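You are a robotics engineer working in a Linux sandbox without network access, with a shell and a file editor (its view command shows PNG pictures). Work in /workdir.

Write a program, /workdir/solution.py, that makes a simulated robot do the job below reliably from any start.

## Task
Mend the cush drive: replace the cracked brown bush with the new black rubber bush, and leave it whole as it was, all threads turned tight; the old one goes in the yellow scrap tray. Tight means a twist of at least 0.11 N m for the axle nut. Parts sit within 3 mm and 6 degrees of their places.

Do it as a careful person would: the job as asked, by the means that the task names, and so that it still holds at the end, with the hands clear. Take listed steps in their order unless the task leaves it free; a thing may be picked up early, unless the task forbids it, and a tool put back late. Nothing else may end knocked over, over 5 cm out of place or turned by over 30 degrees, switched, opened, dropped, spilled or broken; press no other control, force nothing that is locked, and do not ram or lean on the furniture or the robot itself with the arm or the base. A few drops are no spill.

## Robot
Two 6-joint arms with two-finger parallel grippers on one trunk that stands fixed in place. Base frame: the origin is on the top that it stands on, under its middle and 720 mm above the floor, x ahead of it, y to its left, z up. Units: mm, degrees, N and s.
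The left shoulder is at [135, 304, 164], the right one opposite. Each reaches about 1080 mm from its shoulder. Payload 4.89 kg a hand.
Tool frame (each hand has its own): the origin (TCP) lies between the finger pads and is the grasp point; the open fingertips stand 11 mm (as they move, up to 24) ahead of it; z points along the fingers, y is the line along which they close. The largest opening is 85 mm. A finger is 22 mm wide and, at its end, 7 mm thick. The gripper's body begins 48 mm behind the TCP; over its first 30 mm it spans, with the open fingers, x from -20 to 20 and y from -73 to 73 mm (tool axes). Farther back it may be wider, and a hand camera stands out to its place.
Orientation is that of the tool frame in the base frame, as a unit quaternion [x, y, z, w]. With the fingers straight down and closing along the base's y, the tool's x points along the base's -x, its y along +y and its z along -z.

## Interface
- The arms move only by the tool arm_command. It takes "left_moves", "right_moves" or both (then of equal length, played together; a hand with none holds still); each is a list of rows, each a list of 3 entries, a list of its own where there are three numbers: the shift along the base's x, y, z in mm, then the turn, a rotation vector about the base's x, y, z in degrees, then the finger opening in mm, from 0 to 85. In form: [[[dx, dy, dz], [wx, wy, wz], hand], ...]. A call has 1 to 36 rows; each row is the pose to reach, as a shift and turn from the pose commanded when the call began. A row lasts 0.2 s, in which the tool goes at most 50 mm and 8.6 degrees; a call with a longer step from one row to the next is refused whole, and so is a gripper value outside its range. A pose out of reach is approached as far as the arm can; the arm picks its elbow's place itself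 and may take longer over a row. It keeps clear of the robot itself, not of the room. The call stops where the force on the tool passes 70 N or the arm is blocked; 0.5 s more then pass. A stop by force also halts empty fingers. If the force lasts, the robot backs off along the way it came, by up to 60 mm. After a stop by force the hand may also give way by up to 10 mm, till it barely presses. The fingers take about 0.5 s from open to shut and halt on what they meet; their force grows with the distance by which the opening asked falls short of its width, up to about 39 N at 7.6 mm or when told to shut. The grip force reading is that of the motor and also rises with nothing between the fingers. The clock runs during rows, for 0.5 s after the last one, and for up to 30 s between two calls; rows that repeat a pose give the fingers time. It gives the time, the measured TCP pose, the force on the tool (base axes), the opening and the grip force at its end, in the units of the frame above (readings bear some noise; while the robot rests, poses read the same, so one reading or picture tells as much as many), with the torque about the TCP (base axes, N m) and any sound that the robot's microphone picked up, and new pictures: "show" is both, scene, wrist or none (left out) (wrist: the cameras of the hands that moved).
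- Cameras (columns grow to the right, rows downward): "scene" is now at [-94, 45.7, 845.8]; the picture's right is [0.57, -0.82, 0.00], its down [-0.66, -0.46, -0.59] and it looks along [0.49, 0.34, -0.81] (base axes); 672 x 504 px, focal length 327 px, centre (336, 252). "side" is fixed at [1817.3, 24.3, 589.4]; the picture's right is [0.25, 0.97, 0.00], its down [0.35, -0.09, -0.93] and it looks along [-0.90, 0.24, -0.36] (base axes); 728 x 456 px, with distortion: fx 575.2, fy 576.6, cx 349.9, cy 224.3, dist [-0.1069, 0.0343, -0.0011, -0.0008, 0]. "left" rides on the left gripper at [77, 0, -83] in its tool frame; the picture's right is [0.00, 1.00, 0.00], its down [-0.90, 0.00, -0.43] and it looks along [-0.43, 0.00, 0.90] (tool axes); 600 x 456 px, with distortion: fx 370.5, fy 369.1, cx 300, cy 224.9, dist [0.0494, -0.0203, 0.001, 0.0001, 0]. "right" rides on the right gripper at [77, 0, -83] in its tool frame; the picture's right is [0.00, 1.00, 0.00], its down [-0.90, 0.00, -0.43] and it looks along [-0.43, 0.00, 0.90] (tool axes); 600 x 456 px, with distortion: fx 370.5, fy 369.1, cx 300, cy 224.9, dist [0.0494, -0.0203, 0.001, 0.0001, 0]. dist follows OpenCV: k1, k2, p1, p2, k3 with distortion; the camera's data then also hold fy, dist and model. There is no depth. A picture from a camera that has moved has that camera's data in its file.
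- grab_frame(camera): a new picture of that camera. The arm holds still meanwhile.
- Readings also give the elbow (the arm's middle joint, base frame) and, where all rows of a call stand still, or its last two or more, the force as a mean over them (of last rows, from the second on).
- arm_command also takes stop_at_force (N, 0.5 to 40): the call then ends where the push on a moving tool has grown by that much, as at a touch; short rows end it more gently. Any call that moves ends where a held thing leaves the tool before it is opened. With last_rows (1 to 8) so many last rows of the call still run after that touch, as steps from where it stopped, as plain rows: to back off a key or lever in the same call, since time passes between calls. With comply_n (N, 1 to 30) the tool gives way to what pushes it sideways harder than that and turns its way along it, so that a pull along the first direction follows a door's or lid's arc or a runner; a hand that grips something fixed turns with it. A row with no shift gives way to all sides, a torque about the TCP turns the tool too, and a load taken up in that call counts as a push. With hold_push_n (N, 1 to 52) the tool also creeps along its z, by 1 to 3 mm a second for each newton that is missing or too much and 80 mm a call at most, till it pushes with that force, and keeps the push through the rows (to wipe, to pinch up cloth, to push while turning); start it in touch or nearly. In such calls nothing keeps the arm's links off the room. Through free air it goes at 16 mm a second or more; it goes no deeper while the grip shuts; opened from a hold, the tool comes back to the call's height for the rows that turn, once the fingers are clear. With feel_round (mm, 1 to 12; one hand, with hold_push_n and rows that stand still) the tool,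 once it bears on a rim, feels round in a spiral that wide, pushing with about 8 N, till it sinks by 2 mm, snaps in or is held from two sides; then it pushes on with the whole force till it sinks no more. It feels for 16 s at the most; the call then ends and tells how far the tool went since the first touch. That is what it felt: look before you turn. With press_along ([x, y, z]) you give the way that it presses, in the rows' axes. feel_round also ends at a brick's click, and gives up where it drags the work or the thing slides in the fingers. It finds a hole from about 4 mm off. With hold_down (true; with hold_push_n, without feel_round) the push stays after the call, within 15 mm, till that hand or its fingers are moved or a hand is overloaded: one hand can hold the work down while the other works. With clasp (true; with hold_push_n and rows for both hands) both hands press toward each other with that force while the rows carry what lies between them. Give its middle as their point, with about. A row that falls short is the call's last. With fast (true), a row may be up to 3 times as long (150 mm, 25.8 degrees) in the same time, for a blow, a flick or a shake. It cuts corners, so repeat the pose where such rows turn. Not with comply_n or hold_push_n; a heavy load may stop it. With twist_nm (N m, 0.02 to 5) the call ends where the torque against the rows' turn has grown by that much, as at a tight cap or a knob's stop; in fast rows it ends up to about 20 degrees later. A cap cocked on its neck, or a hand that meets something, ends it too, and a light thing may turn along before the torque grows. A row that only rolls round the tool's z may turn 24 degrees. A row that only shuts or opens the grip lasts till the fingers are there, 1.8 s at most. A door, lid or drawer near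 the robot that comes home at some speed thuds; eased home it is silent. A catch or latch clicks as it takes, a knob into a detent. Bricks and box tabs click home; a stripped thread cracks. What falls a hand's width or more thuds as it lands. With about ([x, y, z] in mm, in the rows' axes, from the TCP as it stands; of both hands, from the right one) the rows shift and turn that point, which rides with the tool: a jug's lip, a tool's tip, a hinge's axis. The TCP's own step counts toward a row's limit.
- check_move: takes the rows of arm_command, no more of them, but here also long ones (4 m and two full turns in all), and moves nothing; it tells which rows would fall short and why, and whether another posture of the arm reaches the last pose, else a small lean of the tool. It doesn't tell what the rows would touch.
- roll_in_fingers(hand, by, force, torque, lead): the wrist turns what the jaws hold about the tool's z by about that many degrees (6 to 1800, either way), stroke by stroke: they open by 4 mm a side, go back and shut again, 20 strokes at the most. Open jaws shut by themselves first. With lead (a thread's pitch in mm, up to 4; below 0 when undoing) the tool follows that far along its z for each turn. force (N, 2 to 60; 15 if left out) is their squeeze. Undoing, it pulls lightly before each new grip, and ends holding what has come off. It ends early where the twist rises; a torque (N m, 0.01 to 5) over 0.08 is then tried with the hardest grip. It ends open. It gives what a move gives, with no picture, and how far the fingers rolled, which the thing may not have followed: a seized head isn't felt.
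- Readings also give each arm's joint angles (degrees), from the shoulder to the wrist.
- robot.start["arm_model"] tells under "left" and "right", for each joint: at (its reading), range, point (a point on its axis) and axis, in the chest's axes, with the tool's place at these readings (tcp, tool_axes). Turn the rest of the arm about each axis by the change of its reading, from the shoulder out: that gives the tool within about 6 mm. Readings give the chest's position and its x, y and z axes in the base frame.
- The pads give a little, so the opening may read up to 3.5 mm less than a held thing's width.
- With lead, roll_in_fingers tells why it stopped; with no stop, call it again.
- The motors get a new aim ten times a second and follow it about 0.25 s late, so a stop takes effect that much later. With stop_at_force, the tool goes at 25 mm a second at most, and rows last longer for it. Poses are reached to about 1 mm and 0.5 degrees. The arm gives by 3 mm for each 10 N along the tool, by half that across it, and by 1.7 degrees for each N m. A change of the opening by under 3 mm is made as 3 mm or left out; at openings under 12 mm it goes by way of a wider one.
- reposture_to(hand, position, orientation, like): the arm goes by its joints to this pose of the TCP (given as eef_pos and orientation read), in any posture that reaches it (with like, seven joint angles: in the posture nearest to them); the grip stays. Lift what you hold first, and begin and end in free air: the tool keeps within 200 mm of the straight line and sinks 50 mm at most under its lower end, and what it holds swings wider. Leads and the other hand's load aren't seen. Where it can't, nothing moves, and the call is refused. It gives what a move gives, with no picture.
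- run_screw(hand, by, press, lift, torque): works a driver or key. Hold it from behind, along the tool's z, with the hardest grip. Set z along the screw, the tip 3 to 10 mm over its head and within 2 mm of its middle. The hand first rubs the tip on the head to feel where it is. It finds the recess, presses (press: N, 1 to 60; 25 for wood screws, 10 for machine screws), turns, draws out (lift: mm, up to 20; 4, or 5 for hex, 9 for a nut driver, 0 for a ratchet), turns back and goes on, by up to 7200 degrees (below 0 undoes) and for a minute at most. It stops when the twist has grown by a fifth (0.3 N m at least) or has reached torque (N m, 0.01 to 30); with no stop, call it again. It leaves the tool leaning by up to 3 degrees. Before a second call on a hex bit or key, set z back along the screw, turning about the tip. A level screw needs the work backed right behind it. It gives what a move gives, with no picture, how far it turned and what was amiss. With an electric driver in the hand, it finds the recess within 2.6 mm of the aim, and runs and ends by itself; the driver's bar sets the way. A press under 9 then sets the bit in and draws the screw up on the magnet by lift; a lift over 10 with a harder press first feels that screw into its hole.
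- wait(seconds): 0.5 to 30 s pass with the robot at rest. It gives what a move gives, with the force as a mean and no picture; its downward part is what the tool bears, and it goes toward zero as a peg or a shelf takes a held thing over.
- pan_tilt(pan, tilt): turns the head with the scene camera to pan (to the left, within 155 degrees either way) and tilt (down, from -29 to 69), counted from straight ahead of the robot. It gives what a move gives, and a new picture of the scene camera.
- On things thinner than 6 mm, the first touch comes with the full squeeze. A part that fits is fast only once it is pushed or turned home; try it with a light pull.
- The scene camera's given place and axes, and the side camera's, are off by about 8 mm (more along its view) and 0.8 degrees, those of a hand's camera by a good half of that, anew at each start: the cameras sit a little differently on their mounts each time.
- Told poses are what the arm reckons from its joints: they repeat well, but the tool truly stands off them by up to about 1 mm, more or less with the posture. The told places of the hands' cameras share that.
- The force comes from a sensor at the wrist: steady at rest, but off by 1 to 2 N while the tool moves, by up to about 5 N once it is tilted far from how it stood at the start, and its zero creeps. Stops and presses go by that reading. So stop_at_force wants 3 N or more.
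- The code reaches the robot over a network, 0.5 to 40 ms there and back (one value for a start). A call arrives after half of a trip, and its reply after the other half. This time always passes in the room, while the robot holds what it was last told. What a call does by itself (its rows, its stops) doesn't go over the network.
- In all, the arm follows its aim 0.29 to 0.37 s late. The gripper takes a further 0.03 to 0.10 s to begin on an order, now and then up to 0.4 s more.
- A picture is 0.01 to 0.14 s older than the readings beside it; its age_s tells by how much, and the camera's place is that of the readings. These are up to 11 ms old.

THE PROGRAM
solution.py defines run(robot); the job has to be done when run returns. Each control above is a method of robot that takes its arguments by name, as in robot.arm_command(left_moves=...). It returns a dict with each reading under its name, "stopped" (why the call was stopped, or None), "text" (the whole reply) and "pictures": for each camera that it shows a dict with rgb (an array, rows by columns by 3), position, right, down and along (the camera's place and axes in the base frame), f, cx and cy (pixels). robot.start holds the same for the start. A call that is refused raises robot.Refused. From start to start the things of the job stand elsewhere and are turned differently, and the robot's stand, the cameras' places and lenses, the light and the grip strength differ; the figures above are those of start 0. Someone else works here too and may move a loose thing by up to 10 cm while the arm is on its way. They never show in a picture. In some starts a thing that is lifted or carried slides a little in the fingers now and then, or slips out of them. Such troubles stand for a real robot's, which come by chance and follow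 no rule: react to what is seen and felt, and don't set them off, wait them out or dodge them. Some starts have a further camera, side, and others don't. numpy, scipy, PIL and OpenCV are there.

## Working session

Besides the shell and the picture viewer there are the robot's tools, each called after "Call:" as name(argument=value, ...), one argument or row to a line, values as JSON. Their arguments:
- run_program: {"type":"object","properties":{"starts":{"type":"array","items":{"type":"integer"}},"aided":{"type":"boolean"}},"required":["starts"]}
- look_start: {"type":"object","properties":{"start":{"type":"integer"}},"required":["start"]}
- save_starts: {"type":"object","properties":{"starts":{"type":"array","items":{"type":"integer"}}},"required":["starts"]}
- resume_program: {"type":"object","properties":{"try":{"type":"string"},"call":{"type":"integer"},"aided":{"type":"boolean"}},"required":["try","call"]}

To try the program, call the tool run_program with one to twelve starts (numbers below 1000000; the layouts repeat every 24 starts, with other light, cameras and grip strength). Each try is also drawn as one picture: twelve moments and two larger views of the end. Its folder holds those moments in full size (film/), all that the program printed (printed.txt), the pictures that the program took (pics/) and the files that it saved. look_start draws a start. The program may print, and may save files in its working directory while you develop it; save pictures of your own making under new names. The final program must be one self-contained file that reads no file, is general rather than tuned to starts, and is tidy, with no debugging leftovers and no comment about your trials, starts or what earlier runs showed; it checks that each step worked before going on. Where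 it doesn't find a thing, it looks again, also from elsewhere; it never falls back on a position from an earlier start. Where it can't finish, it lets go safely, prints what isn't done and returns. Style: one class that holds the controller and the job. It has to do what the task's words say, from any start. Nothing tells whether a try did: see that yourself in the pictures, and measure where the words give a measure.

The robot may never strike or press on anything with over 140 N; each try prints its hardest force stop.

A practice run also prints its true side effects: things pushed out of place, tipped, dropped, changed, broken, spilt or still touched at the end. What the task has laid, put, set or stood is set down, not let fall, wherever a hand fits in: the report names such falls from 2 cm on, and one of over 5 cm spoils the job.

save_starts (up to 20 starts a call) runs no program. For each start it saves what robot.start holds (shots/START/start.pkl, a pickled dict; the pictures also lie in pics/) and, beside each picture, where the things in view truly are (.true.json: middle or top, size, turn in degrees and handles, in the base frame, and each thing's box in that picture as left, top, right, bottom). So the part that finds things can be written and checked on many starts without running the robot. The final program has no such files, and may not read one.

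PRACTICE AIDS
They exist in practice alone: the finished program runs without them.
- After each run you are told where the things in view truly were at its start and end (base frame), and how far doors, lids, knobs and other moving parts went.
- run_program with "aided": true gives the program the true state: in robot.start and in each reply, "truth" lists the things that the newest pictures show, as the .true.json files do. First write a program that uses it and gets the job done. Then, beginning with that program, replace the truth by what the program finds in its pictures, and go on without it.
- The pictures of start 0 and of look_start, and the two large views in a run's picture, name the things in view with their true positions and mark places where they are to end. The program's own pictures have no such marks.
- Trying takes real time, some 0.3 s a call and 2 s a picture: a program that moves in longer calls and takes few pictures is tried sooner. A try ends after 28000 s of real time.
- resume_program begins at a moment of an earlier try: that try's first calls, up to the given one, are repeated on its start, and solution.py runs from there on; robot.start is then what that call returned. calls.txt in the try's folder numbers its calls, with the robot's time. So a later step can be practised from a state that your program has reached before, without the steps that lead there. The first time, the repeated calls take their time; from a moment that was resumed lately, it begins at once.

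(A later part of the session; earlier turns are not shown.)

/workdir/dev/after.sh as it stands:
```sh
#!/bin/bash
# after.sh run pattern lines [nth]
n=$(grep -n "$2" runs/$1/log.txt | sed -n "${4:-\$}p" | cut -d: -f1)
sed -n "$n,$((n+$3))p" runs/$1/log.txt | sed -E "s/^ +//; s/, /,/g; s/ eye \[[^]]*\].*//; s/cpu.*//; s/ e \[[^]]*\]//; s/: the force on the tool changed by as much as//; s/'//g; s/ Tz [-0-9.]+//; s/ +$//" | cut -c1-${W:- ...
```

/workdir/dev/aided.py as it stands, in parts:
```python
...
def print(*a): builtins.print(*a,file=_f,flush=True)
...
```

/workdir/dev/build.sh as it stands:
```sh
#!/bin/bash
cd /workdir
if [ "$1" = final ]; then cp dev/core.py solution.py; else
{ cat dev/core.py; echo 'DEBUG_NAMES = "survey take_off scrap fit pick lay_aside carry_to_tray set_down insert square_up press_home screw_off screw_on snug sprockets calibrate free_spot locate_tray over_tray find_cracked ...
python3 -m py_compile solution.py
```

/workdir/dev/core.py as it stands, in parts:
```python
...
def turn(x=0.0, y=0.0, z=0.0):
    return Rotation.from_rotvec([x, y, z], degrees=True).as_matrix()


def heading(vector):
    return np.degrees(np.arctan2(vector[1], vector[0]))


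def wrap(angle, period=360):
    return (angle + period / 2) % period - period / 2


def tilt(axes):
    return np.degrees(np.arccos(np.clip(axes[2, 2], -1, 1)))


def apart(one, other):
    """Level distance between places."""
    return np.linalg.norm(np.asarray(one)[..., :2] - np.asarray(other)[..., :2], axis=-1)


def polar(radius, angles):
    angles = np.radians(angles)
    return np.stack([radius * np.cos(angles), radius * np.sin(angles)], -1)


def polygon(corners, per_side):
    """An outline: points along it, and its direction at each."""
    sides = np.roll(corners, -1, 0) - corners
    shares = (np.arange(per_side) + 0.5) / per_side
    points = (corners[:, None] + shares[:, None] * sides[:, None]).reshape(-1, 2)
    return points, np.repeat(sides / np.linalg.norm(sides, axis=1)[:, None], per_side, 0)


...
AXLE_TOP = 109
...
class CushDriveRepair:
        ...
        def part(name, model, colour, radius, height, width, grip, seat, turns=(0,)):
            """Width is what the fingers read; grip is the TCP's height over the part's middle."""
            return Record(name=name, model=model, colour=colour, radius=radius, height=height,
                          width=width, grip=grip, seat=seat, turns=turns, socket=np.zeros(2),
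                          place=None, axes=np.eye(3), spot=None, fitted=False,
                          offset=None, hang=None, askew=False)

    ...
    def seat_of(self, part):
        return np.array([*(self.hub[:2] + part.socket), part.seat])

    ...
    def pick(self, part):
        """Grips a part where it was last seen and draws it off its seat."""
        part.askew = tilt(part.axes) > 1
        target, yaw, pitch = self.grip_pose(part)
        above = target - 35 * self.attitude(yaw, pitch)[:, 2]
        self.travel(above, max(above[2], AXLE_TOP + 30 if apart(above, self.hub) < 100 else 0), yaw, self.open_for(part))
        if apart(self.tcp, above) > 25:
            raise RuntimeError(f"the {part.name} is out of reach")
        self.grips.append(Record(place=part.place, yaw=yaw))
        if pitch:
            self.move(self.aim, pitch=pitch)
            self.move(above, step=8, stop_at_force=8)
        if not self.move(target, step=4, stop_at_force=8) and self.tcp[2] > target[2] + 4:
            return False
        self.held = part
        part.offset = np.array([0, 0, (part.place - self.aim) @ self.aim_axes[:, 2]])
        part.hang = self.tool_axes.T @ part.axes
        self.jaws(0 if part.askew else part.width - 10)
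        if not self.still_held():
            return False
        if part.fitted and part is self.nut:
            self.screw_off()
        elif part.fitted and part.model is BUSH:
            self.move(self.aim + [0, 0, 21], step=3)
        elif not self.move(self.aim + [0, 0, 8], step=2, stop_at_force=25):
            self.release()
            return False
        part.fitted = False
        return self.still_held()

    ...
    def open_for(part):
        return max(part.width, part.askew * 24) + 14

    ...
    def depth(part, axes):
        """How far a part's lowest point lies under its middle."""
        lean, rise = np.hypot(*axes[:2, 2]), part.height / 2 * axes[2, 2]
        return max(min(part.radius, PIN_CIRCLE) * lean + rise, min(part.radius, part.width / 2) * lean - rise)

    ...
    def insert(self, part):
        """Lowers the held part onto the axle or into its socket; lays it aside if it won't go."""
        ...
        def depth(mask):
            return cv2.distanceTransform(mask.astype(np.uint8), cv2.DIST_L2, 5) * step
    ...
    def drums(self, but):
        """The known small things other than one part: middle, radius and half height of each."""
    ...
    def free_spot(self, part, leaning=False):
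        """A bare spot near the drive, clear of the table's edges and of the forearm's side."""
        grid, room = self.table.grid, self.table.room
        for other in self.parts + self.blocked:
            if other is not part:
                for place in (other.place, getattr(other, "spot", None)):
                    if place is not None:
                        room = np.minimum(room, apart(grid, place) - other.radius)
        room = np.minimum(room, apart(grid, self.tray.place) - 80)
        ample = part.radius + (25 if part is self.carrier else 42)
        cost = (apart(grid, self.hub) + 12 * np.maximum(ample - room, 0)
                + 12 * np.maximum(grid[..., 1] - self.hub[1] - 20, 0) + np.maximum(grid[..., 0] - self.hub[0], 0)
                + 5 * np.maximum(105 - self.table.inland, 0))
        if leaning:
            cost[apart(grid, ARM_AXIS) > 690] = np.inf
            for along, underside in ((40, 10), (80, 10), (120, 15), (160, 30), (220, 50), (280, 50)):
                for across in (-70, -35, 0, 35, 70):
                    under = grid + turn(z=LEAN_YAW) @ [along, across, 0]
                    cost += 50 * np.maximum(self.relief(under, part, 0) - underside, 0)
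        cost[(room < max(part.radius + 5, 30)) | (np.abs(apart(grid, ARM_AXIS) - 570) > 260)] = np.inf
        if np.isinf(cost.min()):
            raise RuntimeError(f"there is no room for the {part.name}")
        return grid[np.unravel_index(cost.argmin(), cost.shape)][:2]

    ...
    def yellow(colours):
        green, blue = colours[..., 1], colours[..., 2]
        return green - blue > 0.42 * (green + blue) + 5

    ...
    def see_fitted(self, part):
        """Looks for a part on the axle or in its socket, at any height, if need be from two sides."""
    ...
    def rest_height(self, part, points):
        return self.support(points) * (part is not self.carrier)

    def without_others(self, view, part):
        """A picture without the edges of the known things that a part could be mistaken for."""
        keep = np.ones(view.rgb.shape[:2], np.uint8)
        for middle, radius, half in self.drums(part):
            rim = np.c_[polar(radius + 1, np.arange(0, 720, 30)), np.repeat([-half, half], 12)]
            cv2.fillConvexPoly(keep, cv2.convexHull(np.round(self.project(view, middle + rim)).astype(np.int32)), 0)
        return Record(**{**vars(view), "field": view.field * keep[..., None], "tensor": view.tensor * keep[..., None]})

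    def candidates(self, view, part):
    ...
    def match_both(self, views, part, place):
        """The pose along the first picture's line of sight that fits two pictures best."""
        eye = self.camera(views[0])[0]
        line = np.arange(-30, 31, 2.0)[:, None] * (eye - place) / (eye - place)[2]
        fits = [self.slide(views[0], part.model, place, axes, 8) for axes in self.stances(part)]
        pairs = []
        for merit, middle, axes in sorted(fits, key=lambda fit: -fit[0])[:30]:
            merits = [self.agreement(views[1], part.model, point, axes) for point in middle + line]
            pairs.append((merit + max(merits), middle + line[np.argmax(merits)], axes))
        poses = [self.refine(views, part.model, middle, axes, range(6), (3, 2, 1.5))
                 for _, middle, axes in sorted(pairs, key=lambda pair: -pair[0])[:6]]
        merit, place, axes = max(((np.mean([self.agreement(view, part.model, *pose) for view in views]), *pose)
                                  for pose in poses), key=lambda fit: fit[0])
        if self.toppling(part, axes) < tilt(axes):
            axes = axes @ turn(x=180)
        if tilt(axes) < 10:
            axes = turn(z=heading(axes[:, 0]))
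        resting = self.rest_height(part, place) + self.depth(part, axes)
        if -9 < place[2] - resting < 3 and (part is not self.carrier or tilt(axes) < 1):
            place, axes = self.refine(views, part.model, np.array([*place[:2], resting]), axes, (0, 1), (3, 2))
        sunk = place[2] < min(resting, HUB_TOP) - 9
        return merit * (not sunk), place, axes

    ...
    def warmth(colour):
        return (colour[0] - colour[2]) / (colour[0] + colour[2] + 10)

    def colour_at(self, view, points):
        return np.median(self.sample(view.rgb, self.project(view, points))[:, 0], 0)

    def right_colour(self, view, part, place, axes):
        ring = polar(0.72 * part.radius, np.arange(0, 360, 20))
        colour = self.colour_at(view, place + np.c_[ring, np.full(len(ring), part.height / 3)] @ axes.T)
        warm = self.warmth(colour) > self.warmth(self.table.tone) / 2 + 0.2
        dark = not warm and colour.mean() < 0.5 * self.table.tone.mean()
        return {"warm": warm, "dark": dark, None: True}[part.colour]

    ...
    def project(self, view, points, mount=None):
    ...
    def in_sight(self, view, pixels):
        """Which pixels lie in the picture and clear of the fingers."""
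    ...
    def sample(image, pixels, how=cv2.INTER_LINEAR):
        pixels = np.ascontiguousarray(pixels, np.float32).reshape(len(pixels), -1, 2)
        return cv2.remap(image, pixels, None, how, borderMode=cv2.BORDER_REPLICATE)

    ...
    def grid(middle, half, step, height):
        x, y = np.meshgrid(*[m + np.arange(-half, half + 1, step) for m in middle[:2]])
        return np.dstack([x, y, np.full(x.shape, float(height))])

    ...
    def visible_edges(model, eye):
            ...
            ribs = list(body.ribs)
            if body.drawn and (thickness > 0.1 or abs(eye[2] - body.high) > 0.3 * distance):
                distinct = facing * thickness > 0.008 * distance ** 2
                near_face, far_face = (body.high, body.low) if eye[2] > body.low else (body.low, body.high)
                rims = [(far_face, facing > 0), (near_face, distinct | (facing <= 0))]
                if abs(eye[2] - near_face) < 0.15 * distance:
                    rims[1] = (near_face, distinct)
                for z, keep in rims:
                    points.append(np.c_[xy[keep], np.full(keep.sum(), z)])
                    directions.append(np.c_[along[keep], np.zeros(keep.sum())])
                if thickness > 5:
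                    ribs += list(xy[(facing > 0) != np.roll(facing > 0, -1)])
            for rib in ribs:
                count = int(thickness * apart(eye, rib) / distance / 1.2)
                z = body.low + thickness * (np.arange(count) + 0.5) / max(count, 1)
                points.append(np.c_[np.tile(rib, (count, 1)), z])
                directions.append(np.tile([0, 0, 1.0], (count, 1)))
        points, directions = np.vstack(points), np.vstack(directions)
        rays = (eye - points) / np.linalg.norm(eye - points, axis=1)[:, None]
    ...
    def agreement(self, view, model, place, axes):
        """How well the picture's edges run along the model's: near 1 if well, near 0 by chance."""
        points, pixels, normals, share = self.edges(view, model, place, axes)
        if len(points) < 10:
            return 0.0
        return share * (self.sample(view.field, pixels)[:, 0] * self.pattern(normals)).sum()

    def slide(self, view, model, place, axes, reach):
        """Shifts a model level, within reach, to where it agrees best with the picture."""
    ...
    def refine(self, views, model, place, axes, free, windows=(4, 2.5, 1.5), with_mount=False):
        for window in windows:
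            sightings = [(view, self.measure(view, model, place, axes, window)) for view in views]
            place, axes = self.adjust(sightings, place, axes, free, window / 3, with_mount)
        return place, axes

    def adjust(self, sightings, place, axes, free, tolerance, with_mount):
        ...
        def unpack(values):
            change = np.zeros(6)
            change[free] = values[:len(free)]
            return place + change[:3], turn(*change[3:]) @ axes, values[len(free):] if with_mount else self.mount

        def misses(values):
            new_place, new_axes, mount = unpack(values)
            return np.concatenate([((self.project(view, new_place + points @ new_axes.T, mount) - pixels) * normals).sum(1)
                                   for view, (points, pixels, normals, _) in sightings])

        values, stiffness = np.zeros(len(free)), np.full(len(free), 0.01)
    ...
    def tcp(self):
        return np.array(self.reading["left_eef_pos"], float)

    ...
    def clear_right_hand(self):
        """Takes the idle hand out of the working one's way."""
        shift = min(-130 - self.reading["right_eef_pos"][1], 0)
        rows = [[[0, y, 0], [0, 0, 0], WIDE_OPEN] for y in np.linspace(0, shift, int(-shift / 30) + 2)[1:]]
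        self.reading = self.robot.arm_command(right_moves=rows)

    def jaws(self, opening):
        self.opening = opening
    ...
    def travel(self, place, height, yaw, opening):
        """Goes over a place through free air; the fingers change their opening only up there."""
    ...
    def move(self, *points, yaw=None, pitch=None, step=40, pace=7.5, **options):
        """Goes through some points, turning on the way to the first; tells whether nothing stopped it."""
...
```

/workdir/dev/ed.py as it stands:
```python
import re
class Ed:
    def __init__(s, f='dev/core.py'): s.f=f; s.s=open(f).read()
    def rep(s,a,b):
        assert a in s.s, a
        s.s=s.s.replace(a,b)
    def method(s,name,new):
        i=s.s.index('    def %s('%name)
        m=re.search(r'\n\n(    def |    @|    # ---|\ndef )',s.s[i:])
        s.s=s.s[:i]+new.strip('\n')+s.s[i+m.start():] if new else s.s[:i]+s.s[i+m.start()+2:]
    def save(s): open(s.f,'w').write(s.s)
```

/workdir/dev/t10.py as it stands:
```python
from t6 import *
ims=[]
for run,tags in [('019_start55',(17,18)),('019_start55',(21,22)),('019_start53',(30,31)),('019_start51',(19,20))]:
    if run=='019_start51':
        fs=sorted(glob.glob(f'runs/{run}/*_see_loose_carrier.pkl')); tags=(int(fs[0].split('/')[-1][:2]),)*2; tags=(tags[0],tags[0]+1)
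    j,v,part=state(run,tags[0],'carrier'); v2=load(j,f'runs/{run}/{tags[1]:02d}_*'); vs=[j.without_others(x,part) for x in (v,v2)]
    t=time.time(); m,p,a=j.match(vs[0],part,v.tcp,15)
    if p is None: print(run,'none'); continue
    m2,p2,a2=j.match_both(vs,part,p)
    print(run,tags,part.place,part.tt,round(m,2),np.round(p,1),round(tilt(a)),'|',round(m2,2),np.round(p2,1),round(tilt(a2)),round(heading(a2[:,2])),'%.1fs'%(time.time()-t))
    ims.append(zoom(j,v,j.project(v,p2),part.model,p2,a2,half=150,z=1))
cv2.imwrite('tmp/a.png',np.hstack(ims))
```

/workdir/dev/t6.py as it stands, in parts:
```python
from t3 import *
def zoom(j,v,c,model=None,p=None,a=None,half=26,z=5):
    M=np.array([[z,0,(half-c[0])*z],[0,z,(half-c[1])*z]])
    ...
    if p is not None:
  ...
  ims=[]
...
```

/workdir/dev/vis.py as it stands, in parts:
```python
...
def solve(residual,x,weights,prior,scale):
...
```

View /workdir/runs/023_start68/film.png

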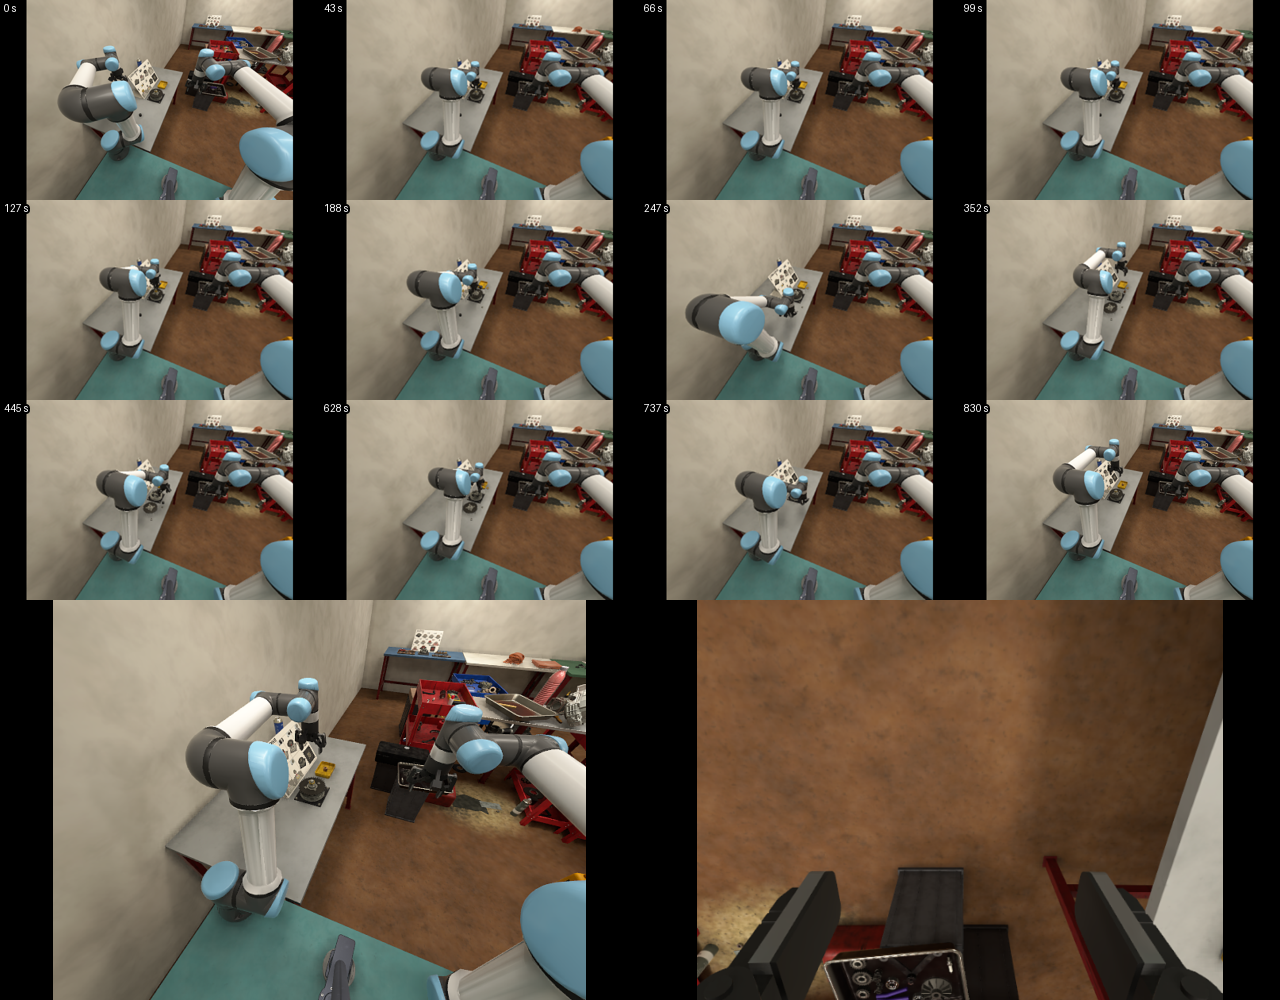

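```bash
cd /workdir; W=150 dev/after.sh 023_start75 "LANDED" 400 | grep -A5 "^pick" | grep -v "^--\|^locate\|^see_\|^PIC\|^match\|^-> match" | head -36; grep "see_loose (axle" runs/023_start75/log.txt | awk '{print $3,$4}' | tr '\n' ' '; ls runs/023_start75/*.pkl | sed -n 9,14p
```

```text
pick (axle nut)
. 167.5 [734.3,362.3,139.1] y121.0 F [-0.7,0.5,0.3] o 38.3
. 170.7 [734.8,362.3,100.1] y121.0 F [0.1,0.1,2.0] o 38.3 {stop_at_force: 8} row 12
-> pick False
pick (axle nut)
. 197.5 [735.0,362.5,139.2] y121.3 F [-0.6,0.1,0.5] o 37.6
. 200.7 [735.2,362.6,100.2] y121.3 F [-0.3,0.3,1.7] o 37.6 {stop_at_force: 8} row 12
-> pick False
pick (axle nut)
. 227.6 [734.3,361.7,138.8] y121.0 F [-0.5,0.3,0.5] o 38.0
. 230.8 [735.4,362.7,100.2] y121.0 F [0.1,-0.3,1.3] o 38.0 {stop_at_force: 8} row 12
-> pick False
pick (axle nut)
. 257.7 [734.7,362.2,138.8] y120.7 F [-0.2,0.3,0.4] o 38.0
. 260.8 [735.6,362.3,100.0] y120.7 F [0.1,0.2,1.2] o 38.0 {stop_at_force: 8} row 12
-> pick False
pick (axle nut)
. 369.0 [735.1,362.1,139.1] y121.1 F [-0.5,0.3,0.4] o 38.3
. 372.2 [735.4,362.2,99.9] y121.1 F [-0.5,0.1,1.5] o 38.3 {stop_at_force: 8} row 12
-> pick False
pick (axle nut)
. 589.0 [735.2,362.0,139.2] y120.9 F [-0.4,0.1,0.5] o 38.9
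. 592.2 [735.2,362.0,100.2] y120.9 F [-0.5,0.2,1.6] o 38.9 {stop_at_force: 8} row 12
-> pick False
nut,[761.3, 329.8, nut,[735.2, 361.9, nut,[734.7, 362.1, nut,[734.8, 362.0, nut,[734.7, 362.1, nut,[734.9, 362.2, nut,[772.6, 304.3, nut,[767.6, 448.9, nut,[400.5, 603.4, nut,[750.9, 448.7, nut,[734.9, 362.0, nut,[769.8, 306.8, nut,[770.0, 443.7, nut,[723.6, 302.4, nut,[633.2, 305.3, nut,[761.3, 331.1, nut,[874.6, 412.4, nut,[813.1, 354.7, nut,[986.3, 413.8, nut,[622.6, 370.8, nut,[734.7, 361.9, nut,[818.3, 556.8, nut,[769.7, 306.5, nut,[734.4, 304.3, nut,[421.1, 535.9, nut,[630.5, 442.7, nut,[812.8, 355.2, nut,[751.1, 358.5, nut,[628.9, 302.8, nut,[623.0, 371.3, nut,[881.8, 412.7, nut,[398.0, 654.8, runs/023_start75/09_see_loose_nut.pkl
runs/023_start75/10_match.pkl
runs/023_start75/11_see_loose_nut.pkl
runs/023_start75/12_match.pkl
runs/023_start75/13_see_fitted_nut.pkl
runs/023_start75/14_see_fitted_nut.pkl
```

```bash
cd /workdir; cat > tmp/edit7.py <<'EOF'
import sys; sys.path.insert(0,'dev')
from ed import Ed
e=Ed()
e.method('in_the_way','''
    def in_the_way(self, part):
        """Whether a part covers another one, or stands by the spot kept for one still on the axle."""
        others = [other for other in self.stack + [self.new_bush] if other is not part]
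        return any(apart(part.place, other.spot) < other.radius + part.radius + 12 if other.fitted
                   else apart(part.place, other.place) < part.radius for other in others)
''')
e.rep('''        if not self.move(target, step=4, stop_at_force=8) and self.tcp[2] > target[2] + 4:
            return False
''','''        self.move(target, step=4, stop_at_force=8)
        if self.tcp[2] > target[2] + (8 if part.askew else 4):
            return False
''')
e.rep('+ 8 * tried +','+ 40 * tried +')
e.save()
EOF
python3 tmp/edit7.py; awk 'length>110' dev/core.py | wc -l; awk 'length>120' dev/core.py | wc -l;  awk 'length>110 {print FNR": "length}' dev/core.py | tr '\n' ' '
```

```text
35
8
258: 121 285: 120 290: 121 550: 111 557: 120 684: 111 699: 113 734: 114 739: 120 740: 119 751: 115 762: 112 809: 115 810: 114 840: 116 841: 119 850: 119 863: 116 873: 123 878: 118 904: 111 912: 111 946: 123 1032: 124 1034: 114 1035: 118 1088: 135 1095: 116 1112: 113 1116: 123 1126: 125 1200: 119 1213: 119 1217: 119 1224: 116 
```

```bash
cd /workdir; awk 'length>110 {print FNR": "$0}' dev/core.py; python3 -m pyflakes dev/core.py 2>&1 | head
```

```text
258:         self.travel(above, max(above[2], AXLE_TOP + 30 if apart(above, self.hub) < 100 else 0), yaw, self.open_for(part))
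285:         """The TCP's place and the hand's yaw and pitch for taking a part; a leaning carrier is taken along its axis."""
290:             return part.place + (part.grip + 3.5) * axis, wrap(heading(axis), 180), np.copysign(tilt(part.axes), axis[0])
550:         middle, ring = [(m / m.sum()).astype(np.float32) for m in (radius < 24, (radius > 48) & (radius < 66))]
557:             merit = (cv2.filter2D(light, -1, middle) - dark - 1.5 * spread) * (cv2.filter2D(seen * 1.0, -1, ring) > 0.9)
684:         heights = [(apart(points, middle) < radius + 5) * (middle[2] + half) for middle, radius, half in drums]
699:                 + 12 * np.maximum(grid[..., 1] - self.hub[1] - 20, 0) + np.maximum(grid[..., 0] - self.hub[0], 0)
734:             _, labels, stats, _ = cv2.connectedComponentsWithStats((self.yellow(colours) & seen).astype(np.uint8))
739:                 if whole and 90 < min(sides) < 135 and 120 < max(sides) < 175 and 9 * blob.sum() > 0.7 * np.prod(sides):
740:                     self.tray = Record(place=np.array([*middle, 0]), yaw=wrap(angle + 90 * (sides[1] > sides[0]), 180))
751:             warmth = [self.warmth(self.colour_at(view, np.c_[self.hub[:2] + socket + rim, np.full(len(rim), top)]))
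762:         if last is not None and last[2] > 30 and apart(last, self.seat_of(part)) < 70 and self.see_fitted(part):
809:                 place, axes = self.refine([view], model, place, axes, (2, 5) if len(turns) > 1 else (2,), (2, 1.5))
810:                 if self.agreement(view, model, place, axes) > 0.45 and self.right_colour(view, part, place, axes):
840:             cv2.fillConvexPoly(keep, cv2.convexHull(np.round(self.project(view, middle + rim)).astype(np.int32)), 0)
841:         return Record(**{**vars(view), "field": view.field * keep[..., None], "tensor": view.tensor * keep[..., None]})
850:         for cell in cells[self.in_sight(view, self.project(view, np.c_[cells[:, :2], self.rest_height(part, cells)]))]:
863:             slants = [(slant, step, spin) for slant, step in ((15, 45), (30, 30)) for spin in np.arange(0, 90, 7.5)]
873:             return np.unique(self.rest_height(part, place[:2] + np.vstack([[0, 0], polar(within, np.arange(0, 360, 45))])))
878:                 fit = self.slide(view, part.model, np.array([*near[:2], floor + self.depth(part, axes)]), axes, reach)
904:         merit, place, axes = max(((np.mean([self.agreement(view, part.model, *pose) for view in views]), *pose)
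912:             place, axes = self.refine(views, part.model, np.array([*place[:2], resting]), axes, (0, 1), (3, 2))
946:         lens = np.array([[picture["f"], 0, picture["cx"]], [0, picture.get("fy", picture["f"]), picture["cy"]], [0, 0, 1]])
1032:             near, far = np.maximum(ends.min(0), 0), np.minimum(ends.max(0), 40 + 2 * (body.high - body.low) + 4 * rim.max())
1034:             x, y = np.moveaxis((points[:, :2] - body.at)[:, None] + lengths[..., None] * rays[:, None, :2], -1, 0)
1035:             radius = np.interp(np.arctan2(y, x), np.arctan2(rim[:, 1], rim[:, 0]), np.hypot(*rim.T), period=2 * np.pi)
1088:         xx, yy, xy = np.moveaxis(self.sample(view.tensor, pixels[:, None] + steps[:, None] * normals[:, None], cv2.INTER_CUBIC), -1, 0)
1095:         offsets = steps[best] + 0.25 * np.clip((before - after) / np.minimum(before - 2 * at + after, -1e-6), -1, 1)
1112:             return place + change[:3], turn(*change[3:]) @ axes, values[len(free):] if with_mount else self.mount
1116:             return np.concatenate([((self.project(view, new_place + points @ new_axes.T, mount) - pixels) * normals).sum(1)
1126:             values = values - np.linalg.solve(weighted @ slopes.T + np.diag(stiffness), weighted @ miss + stiffness * values)
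1200:             count = np.ceil(max(np.linalg.norm((end - start)[:3]) / step, np.linalg.norm((end - start)[3:]) / pace, 1))
1213:             rows = [(np.zeros(3), lag * share) for share in np.linspace(0, 1, int(np.linalg.norm(lag) / 7 + 1.86))[1:]]
1217:                 left_moves=[[shift.tolist(), twist.tolist(), float(self.opening)] for shift, twist in rows], **options)
1224:         """Keeps track of the commanded pose, which the next call's rows count from; tells if it is the one sent."""
python3.13: No module named pyflakes
```

```bash
cd /workdir; cat > tmp/edit8.py <<'EOF'
import sys; sys.path.insert(0,'dev')
from ed import Ed
e=Ed()
e.rep('''        self.travel(above, max(above[2], AXLE_TOP + 30 if apart(above, self.hub) < 100 else 0), yaw, self.open_for(part))
''','''        clear = AXLE_TOP + 30 if apart(above, self.hub) < 100 else 0
        self.travel(above, max(above[2], clear), yaw, self.open_for(part))
''')
e.rep('''"""The TCP's place and the hand's yaw and pitch for taking a part; a leaning carrier is taken along its axis."""''',
'''"""The hand's place, yaw and pitch for a grip; a leaning carrier is taken along its axis."""''')
e.rep('''            return part.place + (part.grip + 3.5) * axis, wrap(heading(axis), 180), np.copysign(tilt(part.axes), axis[0])
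''','''            pitch = np.copysign(tilt(part.axes), axis[0])
            return part.place + (part.grip + 3.5) * axis, wrap(heading(axis), 180), pitch
''')
e.rep('''        middle, ring = [(m / m.sum()).astype(np.float32) for m in (radius < 24, (radius > 48) & (radius < 66))]
''','''        middle, ring = [np.float32(mask / mask.sum()) for mask in (radius < 24, np.abs(radius - 57) < 9)]
''')
e.rep('''            merit = (cv2.filter2D(light, -1, middle) - dark - 1.5 * spread) * (cv2.filter2D(seen * 1.0, -1, ring) > 0.9)
''','''            whole = cv2.filter2D(seen * 1.0, -1, ring) > 0.9
            merit = (cv2.filter2D(light, -1, middle) - dark - 1.5 * spread) * whole
''')
e.rep('''        heights = [(apart(points, middle) < radius + 5) * (middle[2] + half) for middle, radius, half in drums]
''','''        heights = [(apart(points, at) < radius + 5) * (at[2] + half) for at, radius, half in drums]
''')
e.rep('''        cost = (apart(grid, self.hub) + 12 * np.maximum(ample - room, 0)
                + 12 * np.maximum(grid[..., 1] - self.hub[1] - 20, 0) + np.maximum(grid[..., 0] - self.hub[0], 0)
                + 5 * np.maximum(105 - self.table.inland, 0))
''','''        ahead, left, _ = np.moveaxis(grid - self.hub, -1, 0)
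        cost = (apart(grid, self.hub) + np.maximum(ahead, 0) + 12 * np.maximum(left - 20, 0)
                + 12 * np.maximum(ample - room, 0) + 5 * np.maximum(105 - self.table.inland, 0))
''')
e.rep('''cv2.connectedComponentsWithStats((self.yellow(colours) & seen).astype(np.uint8))''','''cv2.connectedComponentsWithStats(np.uint8(self.yellow(colours) & seen))''')
e.rep('''                if whole and 90 < min(sides) < 135 and 120 < max(sides) < 175 and 9 * blob.sum() > 0.7 * np.prod(sides):
                    self.tray = Record(place=np.array([*middle, 0]), yaw=wrap(angle + 90 * (sides[1] > sides[0]), 180))
''','''                filled = 9 * blob.sum() > 0.7 * np.prod(sides)
                if whole and filled and 90 < min(sides) < 135 and 120 < max(sides) < 175:
                    yaw = wrap(angle + 90 * (sides[1] > sides[0]), 180)
                    self.tray = Record(place=np.array([*middle, 0]), yaw=yaw)
''')
e.rep('''def polygon(''','''def lifted(points, height):
    """Level places, set at a height."""
    return np.c_[points[:, :2], np.broadcast_to(height, len(points))]


def polygon(''')
e.rep('''            warmth = [self.warmth(self.colour_at(view, np.c_[self.hub[:2] + socket + rim, np.full(len(rim), top)]))
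''','''            warmth = [self.warmth(self.colour_at(view, lifted(self.hub[:2] + socket + rim, top)))
''')
e.rep('place + np.c_[ring, np.full(len(ring), part.height / 3)] @ axes.T','place + lifted(ring, part.height / 3) @ axes.T')
e.rep('''                    points.append(np.c_[xy[keep], np.full(keep.sum(), z)])
                    directions.append(np.c_[along[keep], np.zeros(keep.sum())])
''','''                    points.append(lifted(xy[keep], z))
                    directions.append(lifted(along[keep], 0))
''')
e.rep('''        if last is not None and last[2] > 30 and apart(last, self.seat_of(part)) < 70 and self.see_fitted(part):
''','''        by_seat = last is not None and last[2] > 30 and apart(last, self.seat_of(part)) < 70
        if by_seat and self.see_fitted(part):
''')
e.rep('''        part.fitted = False
        for yaw in (side,''','''        free = (2, 5) if len(turns) > 1 else (2,)
        part.fitted = False
        for yaw in (side,''')
e.rep('''                place, axes = self.refine([view], model, place, axes, (2, 5) if len(turns) > 1 else (2,), (2, 1.5))
                if self.agreement(view, model, place, axes) > 0.45 and self.right_colour(view, part, place, axes):
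''','''                place, axes = self.refine([view], model, place, axes, free, (2, 1.5))
                merit = self.agreement(view, model, place, axes)
                if merit > 0.45 and self.right_colour(view, part, place, axes):
''')
e.rep('''        keep = np.ones(view.rgb.shape[:2], np.uint8)
        for middle, radius, half in self.drums(part):
            rim = np.c_[polar(radius + 1, np.arange(0, 720, 30)), np.repeat([-half, half], 12)]
            cv2.fillConvexPoly(keep, cv2.convexHull(np.round(self.project(view, middle + rim)).astype(np.int32)), 0)
        return Record(**{**vars(view), "field": view.field * keep[..., None], "tensor": view.tensor * keep[..., None]})
''','''        keep = np.ones((*view.rgb.shape[:2], 1), np.uint8)
        for middle, radius, half in self.drums(part):
            rims = middle + lifted(polar(radius + 1, np.arange(0, 720, 30)), np.repeat([-half, half], 12))
            cv2.fillConvexPoly(keep, cv2.convexHull(np.int32(self.project(view, rims).round())), 0)
        return Record(**{**vars(view), "field": view.field * keep, "tensor": view.tensor * keep})
''')
e.rep('''        for cell in cells[self.in_sight(view, self.project(view, np.c_[cells[:, :2], self.rest_height(part, cells)]))]:
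''','''        pixels = self.project(view, lifted(cells, self.rest_height(part, cells)))
        for cell in cells[self.in_sight(view, pixels)]:
''')
e.rep('''            slants = [(slant, step, spin) for slant, step in ((15, 45), (30, 30)) for spin in np.arange(0, 90, 7.5)]
''','''            slants = [(*slant, spin) for slant in ((15, 45), (30, 30)) for spin in np.arange(0, 90, 7.5)]
''')
e.rep('''            return np.unique(self.rest_height(part, place[:2] + np.vstack([[0, 0], polar(within, np.arange(0, 360, 45))])))
''','''            around = np.vstack([[0, 0], polar(within, np.arange(0, 360, 45))])
            return np.unique(self.rest_height(part, place[:2] + around))
''')
e.rep('''                fit = self.slide(view, part.model, np.array([*near[:2], floor + self.depth(part, axes)]), axes, reach)
''','''                place = np.array([*near[:2], floor + self.depth(part, axes)])
                fit = self.slide(view, part.model, place, axes, reach)
''')
e.rep('''        merit, place, axes = max(((np.mean([self.agreement(view, part.model, *pose) for view in views]), *pose)
                                  for pose in poses), key=lambda fit: fit[0])
''','''        merits = [np.mean([self.agreement(view, part.model, *pose) for view in views]) for pose in poses]
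        place, axes = poses[np.argmax(merits)]
''')
e.rep('''            place, axes = self.refine(views, part.model, np.array([*place[:2], resting]), axes, (0, 1), (3, 2))
''','''            place, axes = self.refine(views, part.model, np.r_[place[:2], resting], axes, (0, 1), (3, 2))
''')
e.rep('return merit * (not sunk), place, axes','return max(merits) * (not sunk), place, axes')
e.rep('''        lens = np.array([[picture["f"], 0, picture["cx"]], [0, picture.get("fy", picture["f"]), picture["cy"]], [0, 0, 1]])
''','''        fx, fy = picture["f"], picture.get("fy", picture["f"])
        lens = np.array([[fx, 0, picture["cx"]], [0, fy, picture["cy"]], [0, 0, 1]])
''')
e.rep('''            near, far = np.maximum(ends.min(0), 0), np.minimum(ends.max(0), 40 + 2 * (body.high - body.low) + 4 * rim.max())
''','''            near = np.maximum(ends.min(0), 0)
            far = np.minimum(ends.max(0), 40 + 2 * (body.high - body.low) + 4 * rim.max())
''')
e.rep('''            x, y = np.moveaxis((points[:, :2] - body.at)[:, None] + lengths[..., None] * rays[:, None, :2], -1, 0)
            radius = np.interp(np.arctan2(y, x), np.arctan2(rim[:, 1], rim[:, 0]), np.hypot(*rim.T), period=2 * np.pi)
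''','''            x, y = (points[:, :2] - body.at).T[..., None] + lengths * rays.T[:2, :, None]
            radius = np.interp(heading((x, y)), heading(rim.T), np.hypot(*rim.T), period=360)
''')
e.rep('''        xx, yy, xy = np.moveaxis(self.sample(view.tensor, pixels[:, None] + steps[:, None] * normals[:, None], cv2.INTER_CUBIC), -1, 0)
''','''        probes = pixels[:, None] + steps[:, None] * normals[:, None]
        xx, yy, xy = np.moveaxis(self.sample(view.tensor, probes, cv2.INTER_CUBIC), -1, 0)
''')
e.rep('''        offsets = steps[best] + 0.25 * np.clip((before - after) / np.minimum(before - 2 * at + after, -1e-6), -1, 1)
''','''        bend = np.minimum(before - 2 * at + after, -1e-6)
        offsets = steps[best] + 0.25 * np.clip((before - after) / bend, -1, 1)
''')
e.rep('''            return place + change[:3], turn(*change[3:]) @ axes, values[len(free):] if with_mount else self.mount
''','''            mount = values[len(free):] if with_mount else self.mount
            return place + change[:3], turn(*change[3:]) @ axes, mount
''')
e.rep('''            new_place, new_axes, mount = unpack(values)
            return np.concatenate([((self.project(view, new_place + points @ new_axes.T, mount) - pixels) * normals).sum(1)
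                                   for view, (points, pixels, normals, _) in sightings])
''','''            middle, turned, mount = unpack(values)
            return np.concatenate([
                ((self.project(view, middle + points @ turned.T, mount) - pixels) * normals).sum(1)
                for view, (points, pixels, normals, _) in sightings])
''')
e.rep('''            values = values - np.linalg.solve(weighted @ slopes.T + np.diag(stiffness), weighted @ miss + stiffness * values)
''','''            values = values - np.linalg.solve(weighted @ slopes.T + np.diag(stiffness),
                                              weighted @ miss + stiffness * values)
''')
e.rep('''            count = np.ceil(max(np.linalg.norm((end - start)[:3]) / step, np.linalg.norm((end - start)[3:]) / pace, 1))
            poses += [(p[:3], p[3], p[4]) for p in np.linspace(start, end, int(count) + 1)[1:]]
''','''            length, angle = np.linalg.norm((end - start)[:3]), np.linalg.norm((end - start)[3:])
            count = int(np.ceil(max(length / step, angle / pace, 1)))
            poses += [(p[:3], p[3], p[4]) for p in np.linspace(start, end, count + 1)[1:]]
''')
e.rep('''            rows = [(np.zeros(3), lag * share) for share in np.linspace(0, 1, int(np.linalg.norm(lag) / 7 + 1.86))[1:]]
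''','''            shares = np.linspace(0, 1, int(np.linalg.norm(lag) / 7 + 1.86))[1:]
            rows = [(np.zeros(3), lag * share) for share in shares]
''')
e.rep('''            self.reading = self.robot.arm_command(
                left_moves=[[shift.tolist(), twist.tolist(), float(self.opening)] for shift, twist in rows], **options)
''','''            moves = [[shift.tolist(), twist.tolist(), float(self.opening)] for shift, twist in rows]
            self.reading = self.robot.arm_command(left_moves=moves, **options)
''')
e.rep('''"""Keeps track of the commanded pose, which the next call's rows count from; tells if it is the one sent."""''',
'''"""Keeps track of the commanded pose, which rows count from; tells whether it is the one sent."""''')
e.save()
EOF
python3 tmp/edit8.py && python3 -m py_compile dev/core.py; awk 'length>110 {print FNR": "$0}' dev/core.py; awk 'length>105' dev/core.py | wc -l; timeout 500 python3 dev/t10.py
```

```text
23
019_start55 (17, 18) [618. 342.  35.] 30 0.46 [617.9 342.2  35.6] 31 | 0.62 [618.1 342.3  34.8] 30 -176 5.9s
019_start55 (21, 22) [618. 342.  35.] 30 0.6 [617.8 342.5  35.6] 30 | 0.63 [618.2 342.4  34.7] 30 -176 5.8s
019_start53 (30, 31) [587. 404.  29.] 17 0.71 [587.6 404.7  27.7] 17 | 0.79 [587.2 404.8  28.7] 16 172 5.7s
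019_start51 none
```

```bash
cd /workdir; python3 - <<'EOF'
import numpy as np, cv2
k=np.ones((10,10,1),np.uint8); cv2.fillConvexPoly(k,cv2.convexHull(np.int32(np.array([[1.,1],[5,1],[5,5]]).round())),0); print(k.sum())
import sys; sys.path.insert(0,'dev')
from ed import Ed
e=Ed()
e.rep('except (RuntimeError, self.robot.Refused) as trouble:','except Exception as trouble:')
e.save()
EOF
cp dev/core.py dev/core_v3.py; dev/build.sh dbg
```

```text
85
```

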